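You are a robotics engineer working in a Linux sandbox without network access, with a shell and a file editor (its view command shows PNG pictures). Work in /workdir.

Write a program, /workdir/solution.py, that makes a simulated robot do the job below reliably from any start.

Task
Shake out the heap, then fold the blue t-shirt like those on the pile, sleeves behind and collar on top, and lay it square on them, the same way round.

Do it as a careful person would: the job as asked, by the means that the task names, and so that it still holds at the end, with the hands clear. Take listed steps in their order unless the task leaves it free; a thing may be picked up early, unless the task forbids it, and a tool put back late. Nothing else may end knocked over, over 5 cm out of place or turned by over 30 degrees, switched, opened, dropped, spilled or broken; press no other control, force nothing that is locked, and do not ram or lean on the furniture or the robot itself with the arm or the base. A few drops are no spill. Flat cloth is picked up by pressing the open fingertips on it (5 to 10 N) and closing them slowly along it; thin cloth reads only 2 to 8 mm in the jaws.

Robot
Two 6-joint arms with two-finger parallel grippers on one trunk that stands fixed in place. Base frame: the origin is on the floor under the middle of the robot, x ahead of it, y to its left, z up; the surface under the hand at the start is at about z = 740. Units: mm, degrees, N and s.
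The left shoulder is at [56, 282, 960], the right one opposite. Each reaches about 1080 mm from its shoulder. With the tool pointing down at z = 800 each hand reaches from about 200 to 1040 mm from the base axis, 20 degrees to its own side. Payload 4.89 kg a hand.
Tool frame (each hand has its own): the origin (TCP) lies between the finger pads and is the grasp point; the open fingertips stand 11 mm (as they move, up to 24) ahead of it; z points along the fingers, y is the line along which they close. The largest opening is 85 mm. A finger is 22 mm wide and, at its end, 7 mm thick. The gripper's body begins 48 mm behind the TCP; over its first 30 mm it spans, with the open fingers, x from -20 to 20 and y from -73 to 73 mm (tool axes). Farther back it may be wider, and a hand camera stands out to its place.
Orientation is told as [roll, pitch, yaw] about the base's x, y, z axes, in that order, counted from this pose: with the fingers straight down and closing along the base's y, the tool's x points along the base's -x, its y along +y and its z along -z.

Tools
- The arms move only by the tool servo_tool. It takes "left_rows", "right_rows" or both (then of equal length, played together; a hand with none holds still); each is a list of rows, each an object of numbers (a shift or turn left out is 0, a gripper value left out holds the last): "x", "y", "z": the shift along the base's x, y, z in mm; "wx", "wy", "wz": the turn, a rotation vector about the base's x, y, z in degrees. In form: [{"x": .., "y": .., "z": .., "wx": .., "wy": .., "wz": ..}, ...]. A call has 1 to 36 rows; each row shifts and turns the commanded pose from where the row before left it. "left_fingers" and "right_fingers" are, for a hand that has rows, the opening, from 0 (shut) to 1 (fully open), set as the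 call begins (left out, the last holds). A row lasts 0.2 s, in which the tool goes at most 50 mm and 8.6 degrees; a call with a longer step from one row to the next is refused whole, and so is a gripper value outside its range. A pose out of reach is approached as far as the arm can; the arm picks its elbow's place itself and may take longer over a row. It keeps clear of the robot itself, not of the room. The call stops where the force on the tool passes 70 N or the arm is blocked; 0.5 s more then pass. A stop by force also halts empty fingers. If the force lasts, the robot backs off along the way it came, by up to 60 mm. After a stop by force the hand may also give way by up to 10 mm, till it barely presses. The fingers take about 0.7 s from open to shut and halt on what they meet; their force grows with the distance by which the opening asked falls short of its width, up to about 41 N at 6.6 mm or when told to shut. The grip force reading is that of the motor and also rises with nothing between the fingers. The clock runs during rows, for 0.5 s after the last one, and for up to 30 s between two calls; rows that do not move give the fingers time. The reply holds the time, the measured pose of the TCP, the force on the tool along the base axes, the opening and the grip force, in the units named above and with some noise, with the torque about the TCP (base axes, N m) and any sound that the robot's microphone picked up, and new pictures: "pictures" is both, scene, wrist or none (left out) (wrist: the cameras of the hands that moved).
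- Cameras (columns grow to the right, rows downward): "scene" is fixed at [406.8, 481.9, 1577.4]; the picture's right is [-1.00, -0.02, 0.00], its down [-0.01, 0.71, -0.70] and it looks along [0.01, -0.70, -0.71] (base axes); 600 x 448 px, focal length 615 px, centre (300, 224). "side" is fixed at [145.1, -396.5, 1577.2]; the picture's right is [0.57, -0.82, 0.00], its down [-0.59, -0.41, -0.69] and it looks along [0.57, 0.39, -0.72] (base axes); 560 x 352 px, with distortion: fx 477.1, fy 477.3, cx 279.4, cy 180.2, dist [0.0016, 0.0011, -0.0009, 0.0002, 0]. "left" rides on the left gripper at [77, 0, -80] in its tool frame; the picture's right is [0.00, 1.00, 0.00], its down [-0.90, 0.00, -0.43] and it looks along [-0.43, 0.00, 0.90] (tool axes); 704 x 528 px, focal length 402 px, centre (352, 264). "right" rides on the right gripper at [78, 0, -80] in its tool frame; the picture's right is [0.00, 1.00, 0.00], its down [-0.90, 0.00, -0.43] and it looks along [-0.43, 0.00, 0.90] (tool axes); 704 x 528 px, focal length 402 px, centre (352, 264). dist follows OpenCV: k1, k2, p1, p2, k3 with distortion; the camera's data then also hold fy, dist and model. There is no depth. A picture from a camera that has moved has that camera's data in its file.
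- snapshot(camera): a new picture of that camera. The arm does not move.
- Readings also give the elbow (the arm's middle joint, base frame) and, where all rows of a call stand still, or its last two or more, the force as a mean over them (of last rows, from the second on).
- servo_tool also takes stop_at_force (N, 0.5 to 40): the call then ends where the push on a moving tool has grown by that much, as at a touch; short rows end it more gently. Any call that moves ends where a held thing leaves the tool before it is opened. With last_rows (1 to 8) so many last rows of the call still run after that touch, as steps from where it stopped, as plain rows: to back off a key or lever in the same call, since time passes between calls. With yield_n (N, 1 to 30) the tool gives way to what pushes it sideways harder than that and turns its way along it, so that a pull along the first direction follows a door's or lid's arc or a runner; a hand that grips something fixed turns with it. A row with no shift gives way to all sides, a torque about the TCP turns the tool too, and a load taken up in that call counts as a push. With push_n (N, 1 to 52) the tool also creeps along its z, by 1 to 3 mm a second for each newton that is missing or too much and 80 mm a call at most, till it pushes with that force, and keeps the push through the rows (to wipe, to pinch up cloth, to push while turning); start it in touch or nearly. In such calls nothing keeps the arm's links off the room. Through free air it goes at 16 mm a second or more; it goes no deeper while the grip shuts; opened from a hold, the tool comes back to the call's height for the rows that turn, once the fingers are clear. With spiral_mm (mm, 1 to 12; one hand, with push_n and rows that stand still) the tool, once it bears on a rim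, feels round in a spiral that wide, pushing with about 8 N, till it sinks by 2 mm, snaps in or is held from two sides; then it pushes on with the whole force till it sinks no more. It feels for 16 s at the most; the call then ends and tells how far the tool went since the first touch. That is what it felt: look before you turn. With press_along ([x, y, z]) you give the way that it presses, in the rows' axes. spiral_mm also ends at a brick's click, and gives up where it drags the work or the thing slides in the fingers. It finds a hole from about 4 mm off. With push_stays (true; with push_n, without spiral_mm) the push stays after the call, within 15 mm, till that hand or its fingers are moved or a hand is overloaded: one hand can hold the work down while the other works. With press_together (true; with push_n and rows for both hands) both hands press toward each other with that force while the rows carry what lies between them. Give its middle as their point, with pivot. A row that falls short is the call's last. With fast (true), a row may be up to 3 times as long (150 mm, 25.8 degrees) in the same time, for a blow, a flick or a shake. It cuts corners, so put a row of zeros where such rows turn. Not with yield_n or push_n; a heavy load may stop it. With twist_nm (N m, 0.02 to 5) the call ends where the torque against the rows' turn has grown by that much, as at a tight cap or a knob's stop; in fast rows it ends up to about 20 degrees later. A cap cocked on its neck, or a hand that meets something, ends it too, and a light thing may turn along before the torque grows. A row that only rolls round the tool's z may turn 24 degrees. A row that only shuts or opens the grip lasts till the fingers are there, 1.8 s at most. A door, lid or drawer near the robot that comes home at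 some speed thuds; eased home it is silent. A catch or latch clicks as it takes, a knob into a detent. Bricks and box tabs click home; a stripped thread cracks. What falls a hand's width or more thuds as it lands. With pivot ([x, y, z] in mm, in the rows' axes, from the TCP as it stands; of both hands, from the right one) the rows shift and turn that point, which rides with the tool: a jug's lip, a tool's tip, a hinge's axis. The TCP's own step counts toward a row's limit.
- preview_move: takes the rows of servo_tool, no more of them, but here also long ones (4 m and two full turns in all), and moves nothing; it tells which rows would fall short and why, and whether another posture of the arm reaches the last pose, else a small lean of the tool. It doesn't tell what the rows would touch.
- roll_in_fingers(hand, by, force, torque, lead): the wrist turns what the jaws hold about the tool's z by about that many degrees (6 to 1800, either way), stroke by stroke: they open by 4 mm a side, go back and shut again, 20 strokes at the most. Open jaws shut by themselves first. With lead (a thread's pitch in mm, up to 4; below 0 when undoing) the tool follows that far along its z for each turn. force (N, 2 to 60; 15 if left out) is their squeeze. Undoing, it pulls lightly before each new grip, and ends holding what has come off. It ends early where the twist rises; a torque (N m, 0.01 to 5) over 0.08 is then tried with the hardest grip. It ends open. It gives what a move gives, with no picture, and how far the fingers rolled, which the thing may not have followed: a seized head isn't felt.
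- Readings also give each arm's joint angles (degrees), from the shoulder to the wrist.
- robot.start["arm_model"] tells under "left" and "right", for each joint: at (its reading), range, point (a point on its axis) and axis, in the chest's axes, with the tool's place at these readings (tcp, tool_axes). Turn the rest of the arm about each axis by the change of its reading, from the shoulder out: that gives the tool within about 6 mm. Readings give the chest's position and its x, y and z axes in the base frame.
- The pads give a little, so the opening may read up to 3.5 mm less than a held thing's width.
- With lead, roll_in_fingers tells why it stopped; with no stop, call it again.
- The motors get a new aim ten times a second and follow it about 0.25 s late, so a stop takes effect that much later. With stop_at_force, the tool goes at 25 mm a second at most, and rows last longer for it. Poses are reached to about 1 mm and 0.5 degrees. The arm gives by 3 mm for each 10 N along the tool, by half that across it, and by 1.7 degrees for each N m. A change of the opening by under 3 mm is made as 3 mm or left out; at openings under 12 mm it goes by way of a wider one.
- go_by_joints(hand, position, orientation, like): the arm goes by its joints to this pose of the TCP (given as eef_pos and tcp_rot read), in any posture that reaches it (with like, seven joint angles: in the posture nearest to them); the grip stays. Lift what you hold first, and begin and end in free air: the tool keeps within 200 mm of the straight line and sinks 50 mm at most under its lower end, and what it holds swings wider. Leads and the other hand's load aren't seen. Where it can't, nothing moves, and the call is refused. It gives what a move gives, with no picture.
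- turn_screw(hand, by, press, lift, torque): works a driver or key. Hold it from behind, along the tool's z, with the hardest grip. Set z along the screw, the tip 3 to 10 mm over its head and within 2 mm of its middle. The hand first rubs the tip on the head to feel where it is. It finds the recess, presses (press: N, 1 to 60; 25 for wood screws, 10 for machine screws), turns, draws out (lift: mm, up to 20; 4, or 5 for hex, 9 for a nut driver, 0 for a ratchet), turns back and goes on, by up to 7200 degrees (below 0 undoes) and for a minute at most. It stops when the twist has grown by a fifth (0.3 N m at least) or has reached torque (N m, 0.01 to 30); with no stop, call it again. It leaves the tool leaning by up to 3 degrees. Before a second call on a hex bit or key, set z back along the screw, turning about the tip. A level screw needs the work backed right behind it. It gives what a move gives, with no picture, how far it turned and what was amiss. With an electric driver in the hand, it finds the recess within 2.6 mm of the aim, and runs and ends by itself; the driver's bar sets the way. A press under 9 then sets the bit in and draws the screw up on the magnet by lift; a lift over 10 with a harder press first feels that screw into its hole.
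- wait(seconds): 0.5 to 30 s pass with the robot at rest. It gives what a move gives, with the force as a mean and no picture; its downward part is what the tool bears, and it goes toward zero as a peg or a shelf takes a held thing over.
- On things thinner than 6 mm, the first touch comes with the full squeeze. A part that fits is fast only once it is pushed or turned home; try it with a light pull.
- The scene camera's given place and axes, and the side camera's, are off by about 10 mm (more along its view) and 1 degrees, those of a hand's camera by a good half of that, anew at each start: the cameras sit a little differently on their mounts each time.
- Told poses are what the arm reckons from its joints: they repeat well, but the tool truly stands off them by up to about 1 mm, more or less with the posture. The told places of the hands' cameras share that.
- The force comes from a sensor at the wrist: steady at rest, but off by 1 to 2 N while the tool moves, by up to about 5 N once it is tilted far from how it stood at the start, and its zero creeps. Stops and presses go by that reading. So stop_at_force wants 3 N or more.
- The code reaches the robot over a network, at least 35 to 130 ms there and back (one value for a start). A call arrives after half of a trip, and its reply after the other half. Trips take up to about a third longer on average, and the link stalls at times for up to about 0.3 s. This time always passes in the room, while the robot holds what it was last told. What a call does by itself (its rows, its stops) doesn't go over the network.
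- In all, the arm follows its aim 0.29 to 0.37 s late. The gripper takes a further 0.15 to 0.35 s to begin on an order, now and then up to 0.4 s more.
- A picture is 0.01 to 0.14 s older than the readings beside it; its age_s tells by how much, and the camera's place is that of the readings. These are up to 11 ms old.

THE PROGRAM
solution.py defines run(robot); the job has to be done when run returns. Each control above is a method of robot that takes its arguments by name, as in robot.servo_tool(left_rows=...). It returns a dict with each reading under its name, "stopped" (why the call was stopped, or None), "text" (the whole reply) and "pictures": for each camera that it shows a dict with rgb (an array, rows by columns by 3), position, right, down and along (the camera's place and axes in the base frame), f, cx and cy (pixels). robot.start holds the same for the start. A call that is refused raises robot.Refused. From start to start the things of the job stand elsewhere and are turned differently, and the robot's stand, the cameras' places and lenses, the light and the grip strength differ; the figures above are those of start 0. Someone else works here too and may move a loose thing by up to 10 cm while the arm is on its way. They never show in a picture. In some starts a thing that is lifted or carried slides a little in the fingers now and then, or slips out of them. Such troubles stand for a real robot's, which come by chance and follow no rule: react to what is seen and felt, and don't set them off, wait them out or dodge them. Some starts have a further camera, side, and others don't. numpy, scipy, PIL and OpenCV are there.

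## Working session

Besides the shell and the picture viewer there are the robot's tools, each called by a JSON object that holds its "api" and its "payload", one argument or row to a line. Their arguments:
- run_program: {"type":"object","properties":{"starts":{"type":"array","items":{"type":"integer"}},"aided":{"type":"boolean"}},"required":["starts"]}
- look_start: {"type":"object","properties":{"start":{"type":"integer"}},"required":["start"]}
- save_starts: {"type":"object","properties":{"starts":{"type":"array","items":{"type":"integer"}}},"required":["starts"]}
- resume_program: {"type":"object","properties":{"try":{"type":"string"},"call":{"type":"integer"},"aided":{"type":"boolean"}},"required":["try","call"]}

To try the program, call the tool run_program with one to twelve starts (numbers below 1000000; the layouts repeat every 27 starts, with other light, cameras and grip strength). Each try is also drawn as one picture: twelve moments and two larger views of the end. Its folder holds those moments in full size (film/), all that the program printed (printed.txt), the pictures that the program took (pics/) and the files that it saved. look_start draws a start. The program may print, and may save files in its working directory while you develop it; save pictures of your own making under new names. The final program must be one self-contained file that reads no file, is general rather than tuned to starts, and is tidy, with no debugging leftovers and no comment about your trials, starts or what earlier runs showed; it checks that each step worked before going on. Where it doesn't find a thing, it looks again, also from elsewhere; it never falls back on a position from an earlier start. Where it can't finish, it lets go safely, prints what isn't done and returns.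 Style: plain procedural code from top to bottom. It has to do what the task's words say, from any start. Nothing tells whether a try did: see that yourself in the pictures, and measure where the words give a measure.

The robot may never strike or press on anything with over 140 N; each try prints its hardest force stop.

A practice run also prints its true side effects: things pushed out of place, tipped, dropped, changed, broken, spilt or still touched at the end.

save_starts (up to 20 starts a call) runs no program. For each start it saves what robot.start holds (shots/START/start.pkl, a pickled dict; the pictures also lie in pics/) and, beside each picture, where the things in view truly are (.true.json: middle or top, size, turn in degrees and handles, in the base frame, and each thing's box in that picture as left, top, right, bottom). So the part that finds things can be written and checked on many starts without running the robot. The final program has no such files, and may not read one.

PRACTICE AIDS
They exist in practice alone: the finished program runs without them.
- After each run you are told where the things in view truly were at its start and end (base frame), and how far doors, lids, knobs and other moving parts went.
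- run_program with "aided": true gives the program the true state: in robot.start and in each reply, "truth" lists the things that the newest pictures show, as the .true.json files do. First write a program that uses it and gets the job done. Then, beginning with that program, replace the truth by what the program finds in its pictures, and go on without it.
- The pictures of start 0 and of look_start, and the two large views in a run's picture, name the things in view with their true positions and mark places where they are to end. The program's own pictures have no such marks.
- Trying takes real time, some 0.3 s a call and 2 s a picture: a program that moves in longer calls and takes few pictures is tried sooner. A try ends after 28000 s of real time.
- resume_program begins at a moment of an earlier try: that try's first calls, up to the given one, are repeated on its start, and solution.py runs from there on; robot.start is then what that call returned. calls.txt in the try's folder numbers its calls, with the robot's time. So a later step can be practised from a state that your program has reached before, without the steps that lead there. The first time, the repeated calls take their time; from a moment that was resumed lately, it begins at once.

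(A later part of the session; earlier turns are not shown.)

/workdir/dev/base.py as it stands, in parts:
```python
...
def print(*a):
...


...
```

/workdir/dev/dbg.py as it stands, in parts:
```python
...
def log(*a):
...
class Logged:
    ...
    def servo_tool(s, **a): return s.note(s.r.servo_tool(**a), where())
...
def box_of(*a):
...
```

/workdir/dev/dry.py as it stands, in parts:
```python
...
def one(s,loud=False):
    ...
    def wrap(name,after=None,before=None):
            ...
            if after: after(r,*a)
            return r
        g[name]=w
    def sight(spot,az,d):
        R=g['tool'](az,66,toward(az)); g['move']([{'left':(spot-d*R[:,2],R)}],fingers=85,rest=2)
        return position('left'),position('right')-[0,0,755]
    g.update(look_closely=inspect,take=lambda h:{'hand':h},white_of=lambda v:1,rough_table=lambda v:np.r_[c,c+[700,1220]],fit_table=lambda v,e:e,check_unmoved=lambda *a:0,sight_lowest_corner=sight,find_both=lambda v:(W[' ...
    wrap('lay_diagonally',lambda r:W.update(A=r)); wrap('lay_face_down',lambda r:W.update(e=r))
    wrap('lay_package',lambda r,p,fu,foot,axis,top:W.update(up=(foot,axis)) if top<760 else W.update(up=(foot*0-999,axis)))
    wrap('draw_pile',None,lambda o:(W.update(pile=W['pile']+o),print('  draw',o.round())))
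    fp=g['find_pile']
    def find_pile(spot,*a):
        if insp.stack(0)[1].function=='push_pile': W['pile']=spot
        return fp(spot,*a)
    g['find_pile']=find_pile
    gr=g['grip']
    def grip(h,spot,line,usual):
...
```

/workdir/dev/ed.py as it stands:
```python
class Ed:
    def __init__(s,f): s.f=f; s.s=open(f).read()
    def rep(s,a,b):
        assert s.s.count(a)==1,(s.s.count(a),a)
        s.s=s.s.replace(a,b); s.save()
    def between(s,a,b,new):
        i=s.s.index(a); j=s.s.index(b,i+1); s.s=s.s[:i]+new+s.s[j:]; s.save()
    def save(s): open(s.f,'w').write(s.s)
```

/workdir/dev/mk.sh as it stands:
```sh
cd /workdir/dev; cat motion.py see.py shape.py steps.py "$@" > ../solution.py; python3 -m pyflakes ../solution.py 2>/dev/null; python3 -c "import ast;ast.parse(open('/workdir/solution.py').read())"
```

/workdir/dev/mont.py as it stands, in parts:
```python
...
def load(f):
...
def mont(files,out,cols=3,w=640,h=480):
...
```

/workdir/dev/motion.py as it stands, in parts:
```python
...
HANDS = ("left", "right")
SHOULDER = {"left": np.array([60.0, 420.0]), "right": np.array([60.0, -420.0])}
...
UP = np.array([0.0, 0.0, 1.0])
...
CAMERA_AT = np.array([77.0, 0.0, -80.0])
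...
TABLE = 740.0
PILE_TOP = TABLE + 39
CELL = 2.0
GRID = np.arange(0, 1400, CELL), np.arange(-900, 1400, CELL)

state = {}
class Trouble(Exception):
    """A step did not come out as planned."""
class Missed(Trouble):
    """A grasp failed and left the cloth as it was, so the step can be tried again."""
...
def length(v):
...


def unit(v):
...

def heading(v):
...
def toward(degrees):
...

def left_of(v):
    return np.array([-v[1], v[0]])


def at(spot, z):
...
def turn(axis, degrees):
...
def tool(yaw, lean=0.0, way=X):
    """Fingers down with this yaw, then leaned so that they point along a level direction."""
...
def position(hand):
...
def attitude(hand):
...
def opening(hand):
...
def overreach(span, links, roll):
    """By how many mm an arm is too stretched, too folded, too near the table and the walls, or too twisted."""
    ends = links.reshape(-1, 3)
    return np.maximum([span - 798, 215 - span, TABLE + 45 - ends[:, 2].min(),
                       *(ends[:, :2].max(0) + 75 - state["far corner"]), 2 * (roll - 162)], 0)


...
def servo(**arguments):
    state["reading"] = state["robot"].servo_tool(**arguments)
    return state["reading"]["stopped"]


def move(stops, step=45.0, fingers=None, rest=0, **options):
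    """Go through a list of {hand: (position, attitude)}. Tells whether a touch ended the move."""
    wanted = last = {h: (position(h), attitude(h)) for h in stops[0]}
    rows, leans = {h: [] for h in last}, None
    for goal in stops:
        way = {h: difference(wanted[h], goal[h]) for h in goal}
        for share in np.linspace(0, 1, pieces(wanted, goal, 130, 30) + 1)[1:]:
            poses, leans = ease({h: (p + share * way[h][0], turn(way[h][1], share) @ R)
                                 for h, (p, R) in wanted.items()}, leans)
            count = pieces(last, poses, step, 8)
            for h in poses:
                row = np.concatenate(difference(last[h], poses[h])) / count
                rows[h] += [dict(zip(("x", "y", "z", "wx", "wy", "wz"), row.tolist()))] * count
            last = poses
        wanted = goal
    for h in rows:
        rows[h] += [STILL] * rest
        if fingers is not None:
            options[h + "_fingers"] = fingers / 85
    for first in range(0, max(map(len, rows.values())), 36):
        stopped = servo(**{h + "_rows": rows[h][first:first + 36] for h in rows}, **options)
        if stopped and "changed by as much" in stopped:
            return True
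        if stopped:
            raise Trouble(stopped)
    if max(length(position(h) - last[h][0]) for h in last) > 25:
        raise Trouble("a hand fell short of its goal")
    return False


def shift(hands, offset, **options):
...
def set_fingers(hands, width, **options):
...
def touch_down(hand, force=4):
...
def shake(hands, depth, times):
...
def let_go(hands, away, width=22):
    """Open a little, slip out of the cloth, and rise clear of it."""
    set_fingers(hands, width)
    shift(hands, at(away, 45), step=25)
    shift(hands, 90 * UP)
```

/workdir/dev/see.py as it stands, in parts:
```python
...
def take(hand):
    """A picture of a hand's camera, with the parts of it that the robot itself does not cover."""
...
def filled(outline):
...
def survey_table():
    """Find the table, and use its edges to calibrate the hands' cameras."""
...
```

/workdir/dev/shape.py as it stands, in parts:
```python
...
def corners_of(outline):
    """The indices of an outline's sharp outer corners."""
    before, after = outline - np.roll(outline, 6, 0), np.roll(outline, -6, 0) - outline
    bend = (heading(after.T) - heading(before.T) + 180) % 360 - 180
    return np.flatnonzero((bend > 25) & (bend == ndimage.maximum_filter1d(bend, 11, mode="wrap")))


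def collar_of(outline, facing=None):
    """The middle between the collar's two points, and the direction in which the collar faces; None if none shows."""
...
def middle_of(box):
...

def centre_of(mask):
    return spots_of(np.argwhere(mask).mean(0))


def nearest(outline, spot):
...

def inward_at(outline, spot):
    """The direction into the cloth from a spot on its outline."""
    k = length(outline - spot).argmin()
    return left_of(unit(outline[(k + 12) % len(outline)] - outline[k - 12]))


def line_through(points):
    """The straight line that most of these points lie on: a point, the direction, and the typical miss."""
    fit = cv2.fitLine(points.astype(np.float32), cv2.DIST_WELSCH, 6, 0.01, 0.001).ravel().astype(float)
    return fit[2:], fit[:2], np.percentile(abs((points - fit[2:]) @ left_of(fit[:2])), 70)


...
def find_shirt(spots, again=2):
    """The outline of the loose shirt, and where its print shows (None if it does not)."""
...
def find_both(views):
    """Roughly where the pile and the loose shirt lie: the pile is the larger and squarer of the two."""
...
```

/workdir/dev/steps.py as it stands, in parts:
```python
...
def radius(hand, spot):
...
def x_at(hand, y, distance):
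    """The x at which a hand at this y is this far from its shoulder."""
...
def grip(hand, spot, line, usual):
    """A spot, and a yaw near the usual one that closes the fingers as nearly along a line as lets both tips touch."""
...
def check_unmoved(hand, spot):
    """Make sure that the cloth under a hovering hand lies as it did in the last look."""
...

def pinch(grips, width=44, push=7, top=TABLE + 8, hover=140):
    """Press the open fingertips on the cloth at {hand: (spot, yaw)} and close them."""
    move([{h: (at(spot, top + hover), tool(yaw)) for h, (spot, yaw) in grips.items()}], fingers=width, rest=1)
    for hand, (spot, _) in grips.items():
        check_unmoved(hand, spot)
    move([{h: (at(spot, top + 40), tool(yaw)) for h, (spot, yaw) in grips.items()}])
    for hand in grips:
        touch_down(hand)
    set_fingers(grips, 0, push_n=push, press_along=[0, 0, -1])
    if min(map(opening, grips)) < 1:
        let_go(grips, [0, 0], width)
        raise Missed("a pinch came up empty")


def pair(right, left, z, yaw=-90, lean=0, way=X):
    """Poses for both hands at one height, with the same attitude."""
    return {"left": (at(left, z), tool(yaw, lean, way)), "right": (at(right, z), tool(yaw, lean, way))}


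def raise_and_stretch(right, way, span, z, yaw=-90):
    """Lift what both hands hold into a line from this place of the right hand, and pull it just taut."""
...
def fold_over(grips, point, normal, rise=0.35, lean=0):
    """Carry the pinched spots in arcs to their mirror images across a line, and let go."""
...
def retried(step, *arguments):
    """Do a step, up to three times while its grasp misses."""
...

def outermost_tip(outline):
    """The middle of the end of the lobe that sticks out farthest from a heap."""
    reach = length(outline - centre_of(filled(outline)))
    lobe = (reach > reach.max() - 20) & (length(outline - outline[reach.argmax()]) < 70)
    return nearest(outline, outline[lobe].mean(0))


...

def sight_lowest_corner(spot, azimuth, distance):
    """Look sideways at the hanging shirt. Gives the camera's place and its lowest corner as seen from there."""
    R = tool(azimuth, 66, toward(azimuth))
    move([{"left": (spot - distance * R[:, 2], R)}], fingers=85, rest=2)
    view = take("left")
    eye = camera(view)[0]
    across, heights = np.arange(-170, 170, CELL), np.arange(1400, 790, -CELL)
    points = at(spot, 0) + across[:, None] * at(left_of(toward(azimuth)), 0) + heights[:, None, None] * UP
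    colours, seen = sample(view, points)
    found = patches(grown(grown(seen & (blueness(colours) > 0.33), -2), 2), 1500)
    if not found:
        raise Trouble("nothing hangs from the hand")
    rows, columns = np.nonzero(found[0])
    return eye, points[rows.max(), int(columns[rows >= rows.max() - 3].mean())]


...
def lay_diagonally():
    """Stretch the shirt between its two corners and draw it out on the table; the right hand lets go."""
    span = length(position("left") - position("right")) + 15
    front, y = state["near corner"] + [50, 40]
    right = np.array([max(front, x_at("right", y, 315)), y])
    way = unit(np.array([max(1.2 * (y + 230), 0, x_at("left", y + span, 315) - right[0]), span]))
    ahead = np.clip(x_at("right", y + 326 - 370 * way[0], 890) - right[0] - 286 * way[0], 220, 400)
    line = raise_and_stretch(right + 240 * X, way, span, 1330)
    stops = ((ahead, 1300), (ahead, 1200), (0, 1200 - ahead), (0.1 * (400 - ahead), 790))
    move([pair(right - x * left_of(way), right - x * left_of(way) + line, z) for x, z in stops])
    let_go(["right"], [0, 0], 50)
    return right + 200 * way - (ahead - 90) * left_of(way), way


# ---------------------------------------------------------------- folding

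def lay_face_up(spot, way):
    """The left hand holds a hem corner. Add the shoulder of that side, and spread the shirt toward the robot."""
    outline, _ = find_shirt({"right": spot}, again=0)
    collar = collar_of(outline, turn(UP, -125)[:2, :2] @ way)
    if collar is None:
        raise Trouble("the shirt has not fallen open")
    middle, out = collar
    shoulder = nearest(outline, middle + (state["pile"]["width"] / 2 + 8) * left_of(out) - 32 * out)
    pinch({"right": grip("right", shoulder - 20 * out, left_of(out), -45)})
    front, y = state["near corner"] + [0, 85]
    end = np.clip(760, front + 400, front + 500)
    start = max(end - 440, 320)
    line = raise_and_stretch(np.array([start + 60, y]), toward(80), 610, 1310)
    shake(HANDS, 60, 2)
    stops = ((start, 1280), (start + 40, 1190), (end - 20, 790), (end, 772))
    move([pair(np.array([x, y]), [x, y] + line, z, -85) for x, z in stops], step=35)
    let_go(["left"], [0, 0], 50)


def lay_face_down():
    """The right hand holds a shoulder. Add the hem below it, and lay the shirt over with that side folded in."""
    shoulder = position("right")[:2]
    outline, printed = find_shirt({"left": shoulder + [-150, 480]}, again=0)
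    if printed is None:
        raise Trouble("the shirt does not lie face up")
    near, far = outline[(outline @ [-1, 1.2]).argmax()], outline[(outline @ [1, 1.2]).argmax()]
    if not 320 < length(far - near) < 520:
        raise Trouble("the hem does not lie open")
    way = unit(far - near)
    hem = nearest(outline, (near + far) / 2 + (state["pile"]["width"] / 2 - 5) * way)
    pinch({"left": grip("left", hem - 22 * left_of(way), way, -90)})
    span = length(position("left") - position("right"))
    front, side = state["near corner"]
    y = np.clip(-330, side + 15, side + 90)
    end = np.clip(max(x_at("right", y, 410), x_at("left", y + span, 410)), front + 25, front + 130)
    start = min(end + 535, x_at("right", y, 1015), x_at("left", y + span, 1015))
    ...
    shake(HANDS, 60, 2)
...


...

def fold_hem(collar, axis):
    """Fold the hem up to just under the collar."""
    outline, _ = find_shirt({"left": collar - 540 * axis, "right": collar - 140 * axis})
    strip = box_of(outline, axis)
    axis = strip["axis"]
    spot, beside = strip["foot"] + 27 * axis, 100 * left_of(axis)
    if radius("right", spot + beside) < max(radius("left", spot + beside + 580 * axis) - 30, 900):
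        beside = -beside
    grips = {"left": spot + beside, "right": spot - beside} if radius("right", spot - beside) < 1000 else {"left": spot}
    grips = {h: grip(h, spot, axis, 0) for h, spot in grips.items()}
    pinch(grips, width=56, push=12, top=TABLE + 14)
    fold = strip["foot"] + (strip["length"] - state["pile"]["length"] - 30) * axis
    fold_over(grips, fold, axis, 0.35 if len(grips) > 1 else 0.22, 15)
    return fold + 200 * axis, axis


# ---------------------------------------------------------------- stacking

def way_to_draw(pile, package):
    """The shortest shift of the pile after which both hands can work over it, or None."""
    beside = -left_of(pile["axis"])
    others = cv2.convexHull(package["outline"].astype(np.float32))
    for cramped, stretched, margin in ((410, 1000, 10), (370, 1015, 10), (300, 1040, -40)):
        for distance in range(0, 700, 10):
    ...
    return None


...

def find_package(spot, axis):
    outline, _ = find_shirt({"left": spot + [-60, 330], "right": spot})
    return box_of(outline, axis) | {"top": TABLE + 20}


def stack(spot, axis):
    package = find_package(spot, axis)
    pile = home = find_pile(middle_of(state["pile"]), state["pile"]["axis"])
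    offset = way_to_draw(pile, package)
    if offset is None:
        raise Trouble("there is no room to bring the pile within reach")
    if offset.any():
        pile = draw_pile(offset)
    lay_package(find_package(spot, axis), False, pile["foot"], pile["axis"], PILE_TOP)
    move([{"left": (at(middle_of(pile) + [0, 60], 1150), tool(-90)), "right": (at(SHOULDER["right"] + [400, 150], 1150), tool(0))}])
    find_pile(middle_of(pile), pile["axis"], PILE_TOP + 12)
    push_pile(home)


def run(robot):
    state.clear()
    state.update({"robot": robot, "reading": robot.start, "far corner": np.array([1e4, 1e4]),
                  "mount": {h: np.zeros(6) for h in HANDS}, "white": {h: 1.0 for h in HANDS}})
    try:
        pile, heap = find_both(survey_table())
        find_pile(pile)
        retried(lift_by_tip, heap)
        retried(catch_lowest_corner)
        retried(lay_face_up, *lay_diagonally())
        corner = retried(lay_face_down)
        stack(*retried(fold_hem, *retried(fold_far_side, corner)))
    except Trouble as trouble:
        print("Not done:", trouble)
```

```bash
cd /workdir/dev; cp steps.py old/steps_034.py; cp motion.py old/motion_034.py; cp shape.py old/shape_034.py; python3 - <<'E'
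from ed import Ed
m=Ed('motion.py')
m.rep('''def left_of(v):''','''def angle_between(start, end):
    return (heading(end) - heading(start) + 180) % 360 - 180


def left_of(v):''')
m.rep("215 - span","228 - span")
m.rep('''    state["reading"] = state["robot"].servo_tool(**arguments)
    return''','''    try:
        state["reading"] = state["robot"].servo_tool(**arguments)
    except state["robot"].Refused as refusal:
        raise Trouble(f"a move was refused: {refusal}")
    return''')
m.rep("for h in last) > 25:","for h in last) > 45:")
m.rep('''    shift(hands, 90 * UP)
''','''    shift(hands, 90 * UP)


def park(hands):
    """Take empty hands up and out of the way."""
    move([{h: (at(SHOULDER[h] * [1, 0.8] + 400 * X, 1200), tool(-45)) for h in hands}], fingers=85)
''')
s=Ed('shape.py')
s.rep("bend = (heading(after.T) - heading(before.T) + 180) % 360 - 180","bend = angle_between(before.T, after.T)")
s.between("def inward_at","def line_through","")
s.rep('''def centre_of(mask):''','''def overhang(outline, box):
    """How far an outline reaches beyond a rectangle at most."""
    local = (outline - middle_of(box)) @ np.stack([box["axis"], left_of(box["axis"])], 1)
    return (abs(local) - [box["length"] / 2, box["width"] / 2]).max()


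def centre_of(mask):''')
t=Ed('steps.py')
t.between("def pinch(","def pair(",'''def pinch(grips, width=44, push=7, top=TABLE + 8, hover=140, least=1.0):
    """Press the open fingertips on the cloth at {hand: (spot, yaw)} and close them on at least this thickness."""
    move([{h: (at(spot, top + hover), tool(yaw)) for h, (spot, yaw) in grips.items()}], fingers=width, rest=1)
    for hand, (spot, _) in grips.items():
        check_unmoved(hand, spot)
    move([{h: (at(spot, top + 40), tool(yaw)) for h, (spot, yaw) in grips.items()}])
    for hand in grips:
        touch_down(hand)
    set_fingers(grips, 0, push_n=push, press_along=[0, 0, -1])
    shift(grips, 6 * UP, rest=3)
    if min(map(opening, grips)) < least:
        let_go(grips, [0, 0], width)
        raise Missed("a pinch caught too little cloth")


''')
t.between("def outermost_tip(","def sight_lowest_corner(",'''def tip_to_lift(outline, printed):
    """The wearer's right sleeve where the shirt lies open enough to tell it, else the lobe that sticks out farthest."""
    cloth = filled(outline)
    collar = collar_of(outline) if cloth.sum() * CELL ** 2 > 1.2e5 else None
    if collar:
        side = left_of(collar[1]) * (1 if printed is None else -1)
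        tip = outline[(outline @ side).argmax()]
        if (tip - collar[0]) @ side > 280 > (collar[0] - tip) @ collar[1]:
            return tip, -side
    reach = length(outline - centre_of(cloth))
    lobe = (reach > reach.max() - 20) & (length(outline - outline[reach.argmax()]) < 70)
    tip = nearest(outline, outline[lobe].mean(0))
    return tip, unit(centre_of(cloth) - tip)


def put_down():
    """Lower the shirt onto the table, if a hand holds it, with the held end drawn out toward the right hand."""
    holding = [h for h in HANDS if 1 < opening(h) < 15]
    for hand in HANDS:
        if hand not in holding[:1]:
            set_fingers([hand], 50)
            shift([hand], max(1000 - position(hand)[2], 1) * UP)
            park([hand])
    for hand in holding[:1]:
        end = np.maximum(state["near corner"] + [170, 110], [450, -300])
        stops = [(position(hand), max(position(hand)[2], 1100)), (end + [50, 230], 1400), (end + [50, 230], 1030), (end, 775)]
        move([{hand: (at(spot, z), tool(-45))} for spot, z in stops])
        let_go([hand], [0, 0], 50)
        park([hand])


def lift_by_tip(spots):
    """Take the shirt up by a tip with the right hand and shake it out. The left hand fetches a tip that lies too far."""
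    tip, inward = tip_to_lift(*find_shirt(spots))
    hand = "right" if radius("right", tip) < 1000 else "left"
    park([h for h in HANDS if h != hand])
    pinch({hand: grip(hand, tip + 13 * inward, inward, -45)}, width=50, top=TABLE + 20, hover=190)
    if hand == "left":
        put_down()
        raise Missed("the tip lay beyond the right hand's reach")
    over = state["near corner"] + [300, 380]
    way = unit(over - SHOULDER["right"])
    over = SHOULDER["right"] + way * min(radius("right", over), 745)
    move([{"right": (at(position("right"), 1000), attitude("right"))},
          {"right": (at(over, 1400), tool(heading(way), 50, way))},
          {"right": (at(over, 1690), tool(heading(way), 90, way))}])
    shake(["right"], 120, 3)


''')
t.between('    ahead = np.clip(x_at("right", y + 326','# ---------------------------------------------------------------- folding','''    line = raise_and_stretch(right + 240 * X, way, span, 1330)
    stops = ((330, 1300), (330, 1200), (0, 870), (7, 790))
    move([pair(right - x * left_of(way), right - x * left_of(way) + line, z) for x, z in stops])
    let_go(["right"], [0, 0], 50)
    return right + 200 * way - 240 * left_of(way), way


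''')
t.rep("    end = np.clip(760, front + 400, front + 500)\n",'''    end = min(np.clip(760, front + 400, front + 500), x_at("left", y + 580, 895) - 65)\n''')
t.between("    near, far = outline[(outline @ [-1, 1.2])",'    span = length(position("left") - position("right"))\n    front, side','''    near, far = outline[(outline @ [-1, 1.2]).argmax()], outline[(outline @ [1, 1.2]).argmax()]
    if not 250 < length(far - near) < 520:
        raise Trouble("the hem does not lie open")
    way = unit(far - near)
    hem = nearest(outline, far - (203 - state["pile"]["width"] / 2) * way)
    pinch({"left": grip("left", hem - 24 * left_of(way), way, -90)}, least=2.6)
''')
t.between("def fold_hem(","# ---------------------------------------------------------------- stacking",'''def fold_hem(collar, axis):
    """Fold the hem up to just under the collar, by both its corners where the right hand reaches one."""
    outline, _ = find_shirt({"left": collar - 540 * axis, "right": collar - 140 * axis})
    strip = box_of(outline, axis)
    axis = strip["axis"]
    foot, beside = strip["foot"], 100 * left_of(axis)
    if radius("right", foot + beside) < max(radius("left", foot + beside + 600 * axis) - 10, 920):
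        beside = -beside
    spots = {"left": foot + beside, "right": foot - beside} if radius("right", foot - beside) < 1050 else {"left": foot}
    grips = {h: grip(h, nearest(outline, spot) + INSET() * axis, axis, 0) for h, spot in spots.items()}
    if len(grips) == 1:
        park(["right"])
    pinch(grips, width=56, push=12, top=TABLE + 14, least=2.6)
    fold = foot + (strip["length"] - state["pile"]["length"] - 20) * axis
    fold_over(grips, fold, axis, 0.35 if len(grips) > 1 else 0.22, 15)
    return fold + 200 * axis, axis


def INSET():
    return 27 if round(state["near corner"][1] / 50) % 2 else 14


''')
i=t.s.index("def way_to_draw(")
t.s=t.s[:i]+'''def find_package(spot, axis):
    """Measure the folded shirt, which lies near this spot with its collar this way."""
    return box_of(find_shirt({"left": spot + [-60, 330], "right": spot})[0], axis)


def way_to_draw(pile, package):
    """The shortest shift of the pile after which both hands can work over it."""
    beside = -left_of(pile["axis"])
    others = cv2.convexHull(package["outline"].astype(np.float32))
    for cramped, stretched, margin in ((450, 1000, 10), (410, 1010, 10), (370, 1020, 10), (300, 1040, -40)):
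        for distance in range(0, 700, 10):
            for angle in sorted(range(-30, 31, 3), key=abs):
                offset = distance * toward(heading(beside) + angle)
                foot, moved = pile["foot"] + offset, pile["outline"][::5] + offset
                if (radius("right", foot + 327 * pile["axis"] + 90 * beside) < stretched
                        and radius("left", foot - 90 * beside) > cramped
                        and moved[:, 0].min() > min(state["near corner"][0] + margin, pile["outline"][:, 0].min() - 1)
                        and moved[:, 0].max() < state["far corner"][0] - 50
                        and max(cv2.pointPolygonTest(others, tuple(p), True) for p in moved) < -40):
                    return offset
    raise Trouble("there is no room to bring the pile within reach")


def draw_pile(offset):
    """Press on the middle of the bare pile and draw it over the table."""
    pile = state["pile"]
    spot, yaw = grip("left", middle_of(pile), pile["axis"], -90)
    move([{"left": (at(spot, PILE_TOP + z), tool(yaw))} for z in (160, 40)], fingers=43)
    touch_down("left")
    set_fingers(["left"], 43, push_n=25)
    shift(["left"], at(offset, 0), step=14, push_n=25)
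    shift(["left"], 130 * UP, fingers=52)
    find_pile(middle_of(pile) + offset, pile["axis"])


def astride(spot, face, z, lean=0):
    """Poses for both hands on the folded edge of a package whose front looks in this direction when it hangs."""
    return pair(spot - 90 * left_of(face), spot + 90 * left_of(face), z, heading(face) - 90, lean, face)


def lay_package(spot, axis):
    """Hang the folded shirt from its folded edge, turn it, and lay it face up on the pile."""
    package = find_package(spot, axis)
    front, edge = -package["axis"], package["foot"] + 8 * package["axis"]
    pinch({h: grip(h, p[:2], front, heading(front) - 90) for h, (p, _) in astride(edge, front, 0).items()},
          width=56, push=12, top=TABLE + 20, least=2.6)
    foot, axis = state["pile"]["foot"], state["pile"]["axis"]
    stops = [astride(edge - back * front, front, TABLE + z) for back, z in ((5, 75), (100, 245), (210, 430))]
    for share in (1 / 3, 2 / 3, 1):
        spot = (1 - share) * (edge - 210 * front) + share * (foot + 250 * axis)
        face = toward(heading(front) + share * angle_between(front, axis))
        stops.append(astride(spot, face, PILE_TOP + 400, 30 * share))
    move(stops, step=35)
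    stops = ((327, 390, 45), (327, 340, 45), (67, 78, 40), (7, 36, 40))
    move([astride(foot + ahead * axis, axis, PILE_TOP + z, lean) for ahead, z, lean in stops], step=30)
    let_go(HANDS, -50 * axis)
    park(HANDS)


def push_pile(home):
    """Push the pile back by its sides, along lines through its middle, with the fingertips just over the table."""
    for pushes_left in range(4, -1, -1):
        pile = state["pile"]
        axis, twist = pile["axis"], angle_between(pile["axis"], home["axis"])
        middle = pile["foot"] + axis * home["length"] / 2
        offset = middle_of(home) - middle
        if length(offset) < 22 or not pushes_left:
            break
        normal = max((axis, -axis, left_of(axis), -left_of(axis)), key=lambda side: side @ offset)
        way = normal + np.clip(offset @ left_of(normal) / (offset @ normal), -0.6, 0.6) * left_of(normal)
        lever = -home["length" if abs(normal @ axis) > 0.5 else "width"] / 2 * way - 14 * normal
        R, twisting = tool(heading(normal) % 180 - 180, 12, normal), turn(UP, twist)
        spot, goal = middle + lever, middle + (offset @ normal) * way + twisting[:2, :2] @ lever
        move([{"left": (at(spot - 26 * normal, TABLE + z), R)} for z in (190, 60)], fingers=85)
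        move([{"left": (at(p, TABLE + 19), turned)} for p, turned in ((spot - 26 * normal, R), (spot, R), (goal, twisting @ R))], step=16)
        move([{"left": (position("left") + at(-25 * normal, up), attitude("left"))} for up in (0, 130)])
        find_pile(middle_of(home), home["axis"], PILE_TOP + 12)
    if length(offset) > 40 or abs(twist) > 20:
        raise Trouble("the pile is not back in its place")


def stack(spot, axis):
    """Bring the pile within reach and lay the folded shirt on it. Tells how far the shirt reaches beyond the pile."""
    package = find_package(spot, axis)
    pile = find_pile(middle_of(state["pile"]), state["pile"]["axis"])
    state.setdefault("home", pile)
    offset = way_to_draw(pile, package)
    if offset.any():
        draw_pile(offset)
    retried(lay_package, spot, axis)
    pile = state["pile"]
    outline = find_pile(middle_of(pile), pile["axis"], PILE_TOP + 12)["outline"]
    state["pile"] = pile
    return overhang(outline, pile)


# ---------------------------------------------------------------- the job

def fold_and_stack(spots):
    """Do the job once, from a loose shirt near {hand: spot} to a folded one on the pile."""
    retried(lift_by_tip, spots)
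    retried(catch_lowest_corner)
    retried(lay_face_up, *lay_diagonally())
    corner = retried(lay_face_down)
    collar, axis = retried(fold_far_side, corner)
    spot, axis = retried(fold_hem, collar, axis)
    return stack(spot, axis)


def run(robot):
    state.clear()
    state.update({"robot": robot, "reading": robot.start, "far corner": np.array([1e4, 1e4]),
                  "mount": {h: np.zeros(6) for h in HANDS}, "white": {h: 1.0 for h in HANDS}})
    try:
        pile, heap = find_both(survey_table())
        find_pile(pile)
        spots = {"right": heap}
        for attempt in range(ATTEMPTS):
            try:
                print("overhang", fold_and_stack(spots))
                push_pile(state["home"])
                break
            except Trouble as trouble:
                print("Starting over:", trouble)
                put_down()
                spots = {"left": state["near corner"] + [280, 680], "right": state["near corner"] + [280, 220]}
        park(HANDS)
    except Trouble as trouble:
        print("Not done:", trouble)
'''
t.save()
m.rep("CELL = 2.0\n","CELL = 2.0\nATTEMPTS = 1\n")
d=Ed('dry.py')
d.rep("wrap('lay_package',lambda r,p,fu,foot,axis,top:W.update(up=(foot,axis)) if top<760 else W.update(up=(foot*0-999,axis)))","wrap('lay_package',lambda r,p,axis:W.update(up=(p*0-999,axis)))")
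E
cat >> dbg.py <<'E'
def side_views(tag):
    pile = state["pile"]; m = middle_of(pile); ax = pile["axis"]
    for d, dist, z in ((left_of(ax), 330, 900), (unit(left_of(ax) - ax), 330, 960)):
        eye = at(m - dist * d, z); sight = unit(at(m, 790) - eye)
        R0 = tool(heading(d) + 180); R = Rotation.align_vectors([sight], [R0 @ unit(np.array([-0.43, 0, 0.9]))])[0].as_matrix() @ R0
        R0 = tool(heading(d)); R = Rotation.align_vectors([sight], [R0 @ unit(np.array([-0.43, 0, 0.9]))])[0].as_matrix() @ R0
        try:
            move([{"right": (eye - R @ CAMERA_AT + 60 * UP, R)}], fingers=85, rest=1)
        except Trouble as t: log("side view", t)
        cv2.imwrite("side_%s_%d.png" % (tag, z), take("right")["rgb"][..., ::-1])
    park(["right"])
_push_pile = push_pile
def push_pile(home):
    side_views("a")
    _push_pile(home)
E
sed -i 's/^    for d, dist, z in.*/    for d, dist, z in ((left_of(ax), 330, 880),):/' dbg.py
time python3 dry.py 2>&1 | cut -c1-200
```

```text
layout 0 [ 250. -472.] (530, 508, -105)
  draw [ 101. -377.]
overhang 0.5270875043589456
  sim 220 s, cpu 1
layout 1 [ 250. -572.] (477, 382, -91)
  draw [ 155. -280.]
overhang 1.2060285277416085
  sim 219 s, cpu 2
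layout 2 [ 400. -622.] (709, 338, -100)
  draw [ -4. -20.]
overhang 0.8582894328548036
  sim 206 s, cpu 2
layout 3 [ 400. -422.] (621, 598, -91)
  draw [  78. -310.]
overhang 1.395877836587914
  sim 220 s, cpu 1
layout 4 [ 500. -322.] (791, 655, -92)
  grip turned -60 right [ 999. -196.] fold_far_side
  draw [ -91. -369.]
overhang 0.9362675268428973
  sim 228 s, cpu 2
layout 5 [ 450. -572.] (736, 370, -83)
  draw [ -46. -111.]
overhang 1.09516489292767
  sim 217 s, cpu 2
layout 6 [ 350. -272.] (630, 691, -93)
  draw [  59. -385.]
overhang 1.1622076903487084
  sim 223 s, cpu 2
layout 7 [350.  28.] (584, 997, -94)
  grip turned -60 right [820. 203.] lay_face_up
  grip turned -45 right [885. 152.] fold_far_side
  draw [ -81. -463.]
  grip turned 25 right [630. 332.] lay_package
overhang 0.9559603438970043
  sim 236 s, cpu 2
layout 8 [ 450. -172.] (727, 800, -97)
  grip turned 65 right [864. 117.] lay_face_up
  grip turned -50 right [949. -49.] fold_far_side
  grip turned 45 right [501. 431.] fold_hem
  draw [ -56. -436.]
overhang 0.9489273713689101
  sim 232 s, cpu 2
layout 9 [ 300. -522.] (607, 440, -85)
  draw [  83. -171.]
overhang 1.0240056483977469
  sim 217 s, cpu 1
layout 10 [ 400. -422.] (724, 529, -94)
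  draw [ -38. -217.]
overhang 1.1195596472624345
  sim 218 s, cpu 2
layout 11 [ 450. -522.] (713, 455, -98)
  draw [ -43. -101.]
overhang 0.5245602603656323
  sim 215 s, cpu 2
layout 12 [ 450. -372.] (759, 574, -81)
  draw [ -69. -323.]
overhang 0.8136729963282789
  sim 222 s, cpu 2
layout 13 [ 400. -322.] (639, 619, -85)
  draw [  48. -347.]
overhang 0.6713794319687736
  sim 222 s, cpu 2
layout 14 [ 250. -372.] (564, 581, -95)
  draw [ 123. -263.]
overhang 0.6691912507683071
  sim 219 s, cpu 2
layout 15 [ 500. -472.] (790, 500, -90)
  grip turned -60 right [ 999. -271.] fold_far_side
  draw [ -86. -224.]
overhang 5.684341886080802e-14
  sim 223 s, cpu 2
layout 16 [ 400. -322.] (690, 640, -90)
  draw [  -0. -350.]
overhang 0.0
  sim 224 s, cpu 2
layout 17 [ 300. -122.] (590, 840, -90)
  grip turned -35 right [905.   4.] fold_far_side
  grip turned 55 right [459. 494.] fold_hem
  draw [  23. -439.]
overhang 1.4210854715202004e-13
  sim 230 s, cpu 2
layout 18 [ 550. -472.] (810, 510, -80)
  grip turned -70 right [1049. -272.] fold_far_side
  grip turned 25 right [803. 205.] fold_hem
  draw [ -50. -367.]
overhang 0.4818648457138863
  sim 222 s, cpu 2
layout 19 [ 200. -522.] (543, 438, -99)
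  draw [ 108. -280.]
overhang 0.862132741240714
  sim 220 s, cpu 2
layout 20 [ 450. -522.] (738, 429, -88)
  draw [ -49. -142.]
overhang 0.9061448369030813
  sim 217 s, cpu 2
layout 21 [ 300. -622.] (533, 332, -84)
  draw [ 123. -170.]
overhang 0.7882578319245397
  sim 216 s, cpu 1
layout 22 [ 200. -422.] (412, 550, -89)
  draw [ 242. -403.]
overhang 1.219692494585587
  sim 222 s, cpu 2
layout 23 [ 300. -122.] (590, 840, -90)
  grip turned -35 right [905.   4.] fold_far_side
  grip turned 55 right [459. 494.] fold_hem
  draw [  23. -439.]
overhang 1.4210854715202004e-13
  sim 230 s, cpu 2
layout 24 [ 300. -422.] (546, 522, -83)
  draw [ 142. -264.]
overhang 1.0469195544699232
  sim 219 s, cpu 2
layout 25 [ 500. -522.] (785, 472, -86)
  grip turned -55 right [ 999. -321.] fold_far_side
  draw [ -90. -212.]
overhang 0.8779869020195861
  sim 224 s, cpu 2
layout 26 [350. -72.] (563, 943, -90)
  grip turned -45 right [798. 160.] lay_face_up
  grip turned -50 right [929.  52.] fold_far_side
  draw [ -67. -425.]
overhang 5.684341886080802e-14
  sim 231 s, cpu 2
real	0m50.197s
user	0m50.072s
sys	0m0.872s
```

```bash
cd /workdir/dev; sh mk.sh dbg.py
```

```text
(no output)
```

{"api": "run_program", "payload": {
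  "starts": [4,18,17,7,22,1],
  "aided": true
}}

```text
start 4: the program ran to its end; ended at 341 s after 155 calls; force stops 0; side effects: none; picture: runs/035_start4/film.png
truly, at the start (base frame, mm): blue t-shirt middle [790.0, 67.0, 784.0], its own corners (two of the hem, then the upper outer ends) [[695.0, 62.0, 745.0], [801.0, 86.0, 742.0], [704.0, -58.0, 752.0], [724.0, 130.0, 741.0]], the middle of its top edge [899.0, 30.0, 744.0], 12% lying open
truly, at the end (base frame, mm): blue t-shirt middle [785.0, 644.0, 793.0], its own corners (two of the hem, then the upper outer ends) [[939.0, 767.0, 780.0], [911.0, 549.0, 798.0], [873.0, 671.0, 786.0], [866.0, 621.0, 804.0]], the middle of its top edge [963.0, 632.0, 781.0], 29% lying open
overhang 28.442298084497764
[ WARN:0@1787.128] global loadsave.cpp:1063 imwrite_ Unsupported depth image for selected encoder is fallbacked to CV_8U.

start 18: the program ran to its end; ended at 316 s after 150 calls; force stops 0; side effects: none; picture: runs/035_start18/film.png
truly, at the start (base frame, mm): blue t-shirt middle [769.0, -55.0, 784.0], its own corners (two of the hem, then the upper outer ends) [[677.0, -31.0, 745.0], [786.0, -40.0, 742.0], [649.0, -148.0, 752.0], [725.0, 25.0, 741.0]], the middle of its top edge [862.0, -123.0, 744.0], 12% lying open
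truly, at the end (base frame, mm): blue t-shirt middle [775.0, 525.0, 793.0], its own corners (two of the hem, then the upper outer ends) [[927.0, 592.0, 784.0], [894.0, 428.0, 784.0], [851.0, 536.0, 785.0], [860.0, 502.0, 796.0]], the middle of its top edge [954.0, 526.0, 781.0], 28% lying open
overhang 22.589298049299543
[ WARN:0@1648.582] global loadsave.cpp:1063 imwrite_ Unsupported depth image for selected encoder is fallbacked to CV_8U.

start 17: the program ran to its end; ended at 111 s after 54 calls; force stops 1, the hardest at 70 N; side effects: none; picture: runs/035_start17/film.png
truly, at the start (base frame, mm): blue t-shirt middle [478.0, 286.0, 784.0], its own corners (two of the hem, then the upper outer ends) [[392.0, 247.0, 745.0], [481.0, 308.0, 742.0], [445.0, 138.0, 752.0], [393.0, 320.0, 741.0]], the middle of its top edge [593.0, 294.0, 744.0], 12% lying open
truly, at the end (base frame, mm): blue t-shirt middle [508.0, 160.0, 780.0], its own corners (two of the hem, then the upper outer ends) [[453.0, -31.0, 759.0], [527.0, 163.0, 791.0], [333.0, 135.0, 758.0], [542.0, 180.0, 772.0]], the middle of its top edge [609.0, 148.0, 741.0], 16% lying open
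Starting over: stopped in row 20 (left hand): the force on the tool passed its limit at 70 N (the readings are from after the stop); the commanded pose is now the measured one

start 7: the program ran to its end; ended at 57 s after 38 calls; force stops 1, the hardest at 91 N; side effects: work tee is still touched; picture: runs/035_start7/film.png
truly, at the start (base frame, mm): blue t-shirt middle [561.0, 463.0, 784.0], its own corners (two of the hem, then the upper outer ends) [[468.0, 480.0, 744.0], [576.0, 479.0, 742.0], [449.0, 360.0, 752.0], [511.0, 539.0, 741.0]], the middle of its top edge [659.0, 402.0, 744.0], 12% lying open
truly, at the end (base frame, mm): blue t-shirt middle [544.0, 420.0, 774.0], its own corners (two of the hem, then the upper outer ends) [[467.0, 481.0, 743.0], [573.0, 461.0, 742.0], [434.0, 236.0, 755.0], [511.0, 540.0, 741.0]], the middle of its top edge [653.0, 381.0, 744.0], 17% lying open
Starting over: a hand fell short of its goal
Not done: stopped in row 6 (right hand): the force on the tool passed its limit at 91 N (the readings are from after the stop); the commanded pose is now the measured one

start 22: the program ran to its end; ended at 330 s after 156 calls; force stops 0; side effects: tee pile was pushed out of place; picture: runs/035_start22/film.png
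truly, at the start (base frame, mm): blue t-shirt middle [511.0, -23.0, 784.0], its own corners (two of the hem, then the upper outer ends) [[418.0, -5.0, 744.0], [527.0, -8.0, 742.0], [399.0, -125.0, 752.0], [462.0, 54.0, 741.0]], the middle of its top edge [609.0, -84.0, 744.0], 12% lying open; folded blue t-shirt middle [412.0, 550.0, 769.0], turned -89.0 degrees; folded blue t-shirt middle [429.0, 554.0, 749.0], turned -92.0 degrees
truly, at the end (base frame, mm): blue t-shirt middle [452.0, 568.0, 792.0], its own corners (two of the hem, then the upper outer ends) [[601.0, 663.0, 785.0], [570.0, 493.0, 787.0], [526.0, 589.0, 786.0], [542.0, 552.0, 798.0]], the middle of its top edge [634.0, 565.0, 781.0], 29% lying open
overhang 15.834810690301111
[ WARN:0@1650.775] global loadsave.cpp:1063 imwrite_ Unsupported depth image for selected encoder is fallbacked to CV_8U.
Starting over: a hand fell short of its goal

start 1: the program ran to its end; ended at 314 s after 155 calls; force stops 0; side effects: none; picture: runs/035_start1/film.png
truly, at the start (base frame, mm): blue t-shirt middle [535.0, -175.0, 784.0], its own corners (two of the hem, then the upper outer ends) [[441.0, -185.0, 745.0], [546.0, -155.0, 742.0], [457.0, -304.0, 752.0], [466.0, -115.0, 741.0]], the middle of its top edge [647.0, -205.0, 744.0], 12% lying open; folded blue t-shirt middle [477.0, 382.0, 769.0], turned -91.0 degrees; folded blue t-shirt middle [493.0, 384.0, 749.0], turned -94.0 degrees
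truly, at the end (base frame, mm): blue t-shirt middle [450.0, 390.0, 794.0], its own corners (two of the hem, then the upper outer ends) [[573.0, 442.0, 784.0], [587.0, 262.0, 788.0], [507.0, 411.0, 795.0], [537.0, 381.0, 803.0]], the middle of its top edge [628.0, 395.0, 781.0], 29% lying open; folded blue t-shirt middle [470.0, 381.0, 769.0], turned -88.0 degrees
overhang 18.98136176939292
[ WARN:0@1605.654] global loadsave.cpp:1063 imwrite_ Unsupported depth image for selected encoder is fallbacked to CV_8U.
```

```bash
cd /workdir/dev; python3 tops.py 035 4,18,22,1 3,4,5,6,10 376; cp m.png m2.png; python3 - <<'E'
import cv2,glob,pickle,numpy as np
from mont import mont
ims=[]
for s in (4,18,22,1):
    r='/workdir/runs/035_start%d/'%s
    F=[f for f in sorted(glob.glob(r+'v_*.pkl')) if pickle.load(open(f,'rb'))['where'].endswith('stack/find_pile/look')]
    ims.append(np.ascontiguousarray(pickle.load(open(F[-1],'rb'))['rgb'][...,::-1])); ims.append(cv2.imread(r+'side_a_880.png'))
mont(ims,'m.png',4,470,352)
E
tail -32 ../runs/035_start17/log.txt | head -20 | cut -c1-200; tail -30 ../runs/035_start7/log.txt | cut -c1-200
```

```text
#47 put_down/park t=93.1 real=491 
     left [536.9, 665.8, 800.7] [-0.1, -0.2, -90.3] F [-1.6, -0.2, 1.6] w 2.9 36.3 [-41.8, 24.1, 0.0, 116.9, 140.7, 89.9, -132.1]
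     right [460.4, -336.1, 1199.7] [-0.4, -0.4, -45.3] F [-0.2, 0.6, -0.5] w 84.7 0.0 [-6.9, -13.5, 0.0, 93.5, 80.0, 90.5, 38.4]
     text stops so far: 1, the hardest at 70 N
#48 put_down t=101.0 real=549 
     left [502.2, 142.2, 945.7] [-0.3, -0.1, -45.3] F [0.8, 0.4, 0.6] w 2.9 36.5 [17.1, 8.5, 0.0, 110.9, 119.3, 89.7, -28.2]
     right [460.4, -336.0, 1199.8] [-0.2, -0.4, -45.3] F [-0.1, 0.0, -0.2] w 84.7 0.1 [-7.0, -13.6, 0.0, 93.5, 80.1, 90.4, 38.3]
     text stops so far: 1, the hardest at 70 N
#49 put_down t=103.0 real=570 
     left [468.3, -11.4, 775.3] [-0.2, 0.0, -44.9] F [1.0, 1.0, 0.4] w 2.9 36.0 [33.4, 32.4, 0.0, 107.8, 140.2, 89.8, -11.5]
     right [460.4, -336.0, 1199.8] [-0.2, -0.4, -45.3] F [-0.4, 0.2, -0.3] w 84.7 0.0 [-7.0, -13.6, 0.0, 93.5, 80.1, 90.4, 38.3]
     text stops so far: 1, the hardest at 70 N
#50 put_down/let_go/set_fingers t=104.9 real=583 
     left [468.3, -11.3, 775.8] [-0.2, -0.1, -45.0] F [-0.2, 0.5, -0.4] w 49.9 0.0 [33.4, 32.3, 0.0, 107.8, 140.2, 89.8, -11.6]
     right [460.4, -335.9, 1199.8] [-0.2, -0.4, -45.3] F [-0.1, 0.3, 0.1] w 84.7 0.0 [-7.0, -13.6, 0.0, 93.5, 80.1, 90.4, 38.3]
     text stops so far: 1, the hardest at 70 N
#51 put_down/let_go/shift t=106.1 real=591 
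     left [468.3, -11.2, 820.9] [-0.2, -0.1, -45.0] F [0.0, 1.1, -0.7] w 49.9 0.1 [33.4, 27.7, 0.0, 106.6, 134.3, 89.8, -11.6]
     right [460.4, -335.9, 1199.8] [-0.2, -0.3, -45.3] F [0.0, 0.1, 0.0] w 84.7 0.1 [-7.0, -13.5, 0.0, 93.5, 80.1, 90.4, 38.3]
     text stops so far: 1, the hardest at 70 N
     left [460.5, 335.3, 1199.1] [4.6, -11.9, -45.6] F [0.5, -0.2, 0.6] w 85.2 0.1 [-11.9, -21.3, 0.0, 102.3, 91.4, 82.5, -56.4]
     right [466.7, 360.3, 766.9] [0.0, -0.1, -43.9] F [-0.3, 0.0, 2.3] w 50.4 0.4 [53.7, 68.0, 0.0, 38.4, 106.3, 90.1, 97.6]
#31 fold_and_stack/lift_by_tip/pinch/pinch/set_fingers t=47.5 real=134 
     left [460.4, 335.2, 1199.1] [4.6, -11.9, -45.6] F [0.6, -0.2, 0.6] w 85.2 0.1 [-11.9, -21.3, 0.0, 102.3, 91.4, 82.5, -56.4]
     right [467.4, 361.0, 769.2] [0.3, -0.3, -43.9] F [0.5, 0.6, 7.3] w 4.0 26.1 [53.8, 67.8, 0.0, 38.5, 106.5, 90.3, 97.7]
#32 fold_and_stack/lift_by_tip/pinch/pinch/shift t=49.0 real=149 
     left [460.5, 335.3, 1199.0] [4.6, -11.9, -45.6] F [0.6, -0.4, 0.7] w 85.2 0.2 [-11.9, -21.3, 0.0, 102.3, 91.4, 82.5, -56.4]
     right [466.6, 360.4, 771.5] [0.3, -0.3, -43.9] F [0.1, -0.2, 0.8] w 4.0 26.2 [53.8, 67.4, 0.0, 38.8, 106.5, 90.3, 97.7]
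#33 fold_and_stack/lift_by_tip t=50.5 real=167 
     left [460.6, 335.2, 1199.1] [4.6, -11.9, -45.6] F [0.6, -0.1, 0.5] w 85.2 0.1 [-11.9, -21.3, 0.0, 102.3, 91.4, 82.5, -56.4]
     right [466.3, 359.8, 886.5] [0.1, 0.3, -43.9] F [-0.2, 0.2, -0.3] w 4.0 25.9 [53.6, 62.5, 0.0, 31.5, 94.2, 89.7, 97.5]
#34 put_down/set_fingers t=52.1 real=186 
     left [461.4, 336.6, 1203.0] [5.4, -11.9, -45.8] F [2.8, 3.4, 8.9] w 52.0 3.8 [-11.8, -21.4, 0.0, 102.0, 91.7, 83.0, -56.3]
     right [466.0, 360.0, 884.6] [0.0, 0.3, -43.9] F [-0.1, 0.3, 0.1] w 4.0 25.4 [53.6, 62.7, 0.0, 31.4, 94.1, 89.7, 97.5]
     text the right wrist leant on something, up to 10 N
#35 put_down/shift t=52.9 real=194 
     left [460.9, 336.3, 1203.3] [5.4, -11.9, -45.8] F [3.1, 2.6, 7.8] w 51.6 4.1 [-11.8, -21.4, 0.0, 102.0, 91.5, 82.9, -56.3]
     right [466.0, 360.1, 884.8] [0.0, 0.3, -43.9] F [-0.1, 0.2, -0.2] w 4.0 25.9 [53.7, 62.7, 0.0, 31.4, 94.1, 89.7, 97.5]
     text the right wrist leant on something, up to 8 N
#36 put_down/park t=54.0 real=204 
     left [459.7, 335.2, 1197.4] [-0.4, 0.0, -45.1] F [0.1, 0.2, 1.3] w 85.2 0.0 [-7.3, -13.5, 0.0, 93.8, 80.0, 89.8, -52.4]
     right [466.4, 360.4, 886.7] [0.2, 0.3, -43.9] F [0.1, 0.3, -0.1] w 4.0 26.0 [53.6, 62.6, 0.0, 31.4, 94.2, 89.7, 97.5]
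     text the right wrist leant on something, up to 8 N
#37 put_down t=55.0 real=215 
     left [459.5, 334.9, 1197.3] [-0.5, 0.0, -45.1] F [0.4, 0.1, 0.9] w 85.2 0.0 [-7.3, -13.5, 0.0, 93.7, 79.9, 89.7, -52.4]
     right [466.4, 360.5, 886.6] [0.1, 0.3, -43.9] F [0.0, 0.2, 0.0] w 4.0 25.6 [53.6, 62.6, 0.0, 31.3, 94.2, 89.7, 97.5]
#38 put_down t=56.9 real=238 STOP stopped in row 6 (right hand): the force on the tool passed its limit at 91 N (the reading
     left [459.6, 334.8, 1197.2] [-0.5, 0.0, -45.1] F [0.4, 0.1, 0.5] w 85.2 0.1 [-7.3, -13.5, 0.0, 93.7, 79.9, 89.7, -52.4]
     right [442.4, 227.7, 767.2] [4.0, 1.0, -43.6] F [0.3, -0.8, 2.8] w 4.0 26.3 [48.9, 47.9, 0.0, 80.5, 132.4, 89.2, 92.6]
     text stops so far: 1, the hardest at 91 N
```

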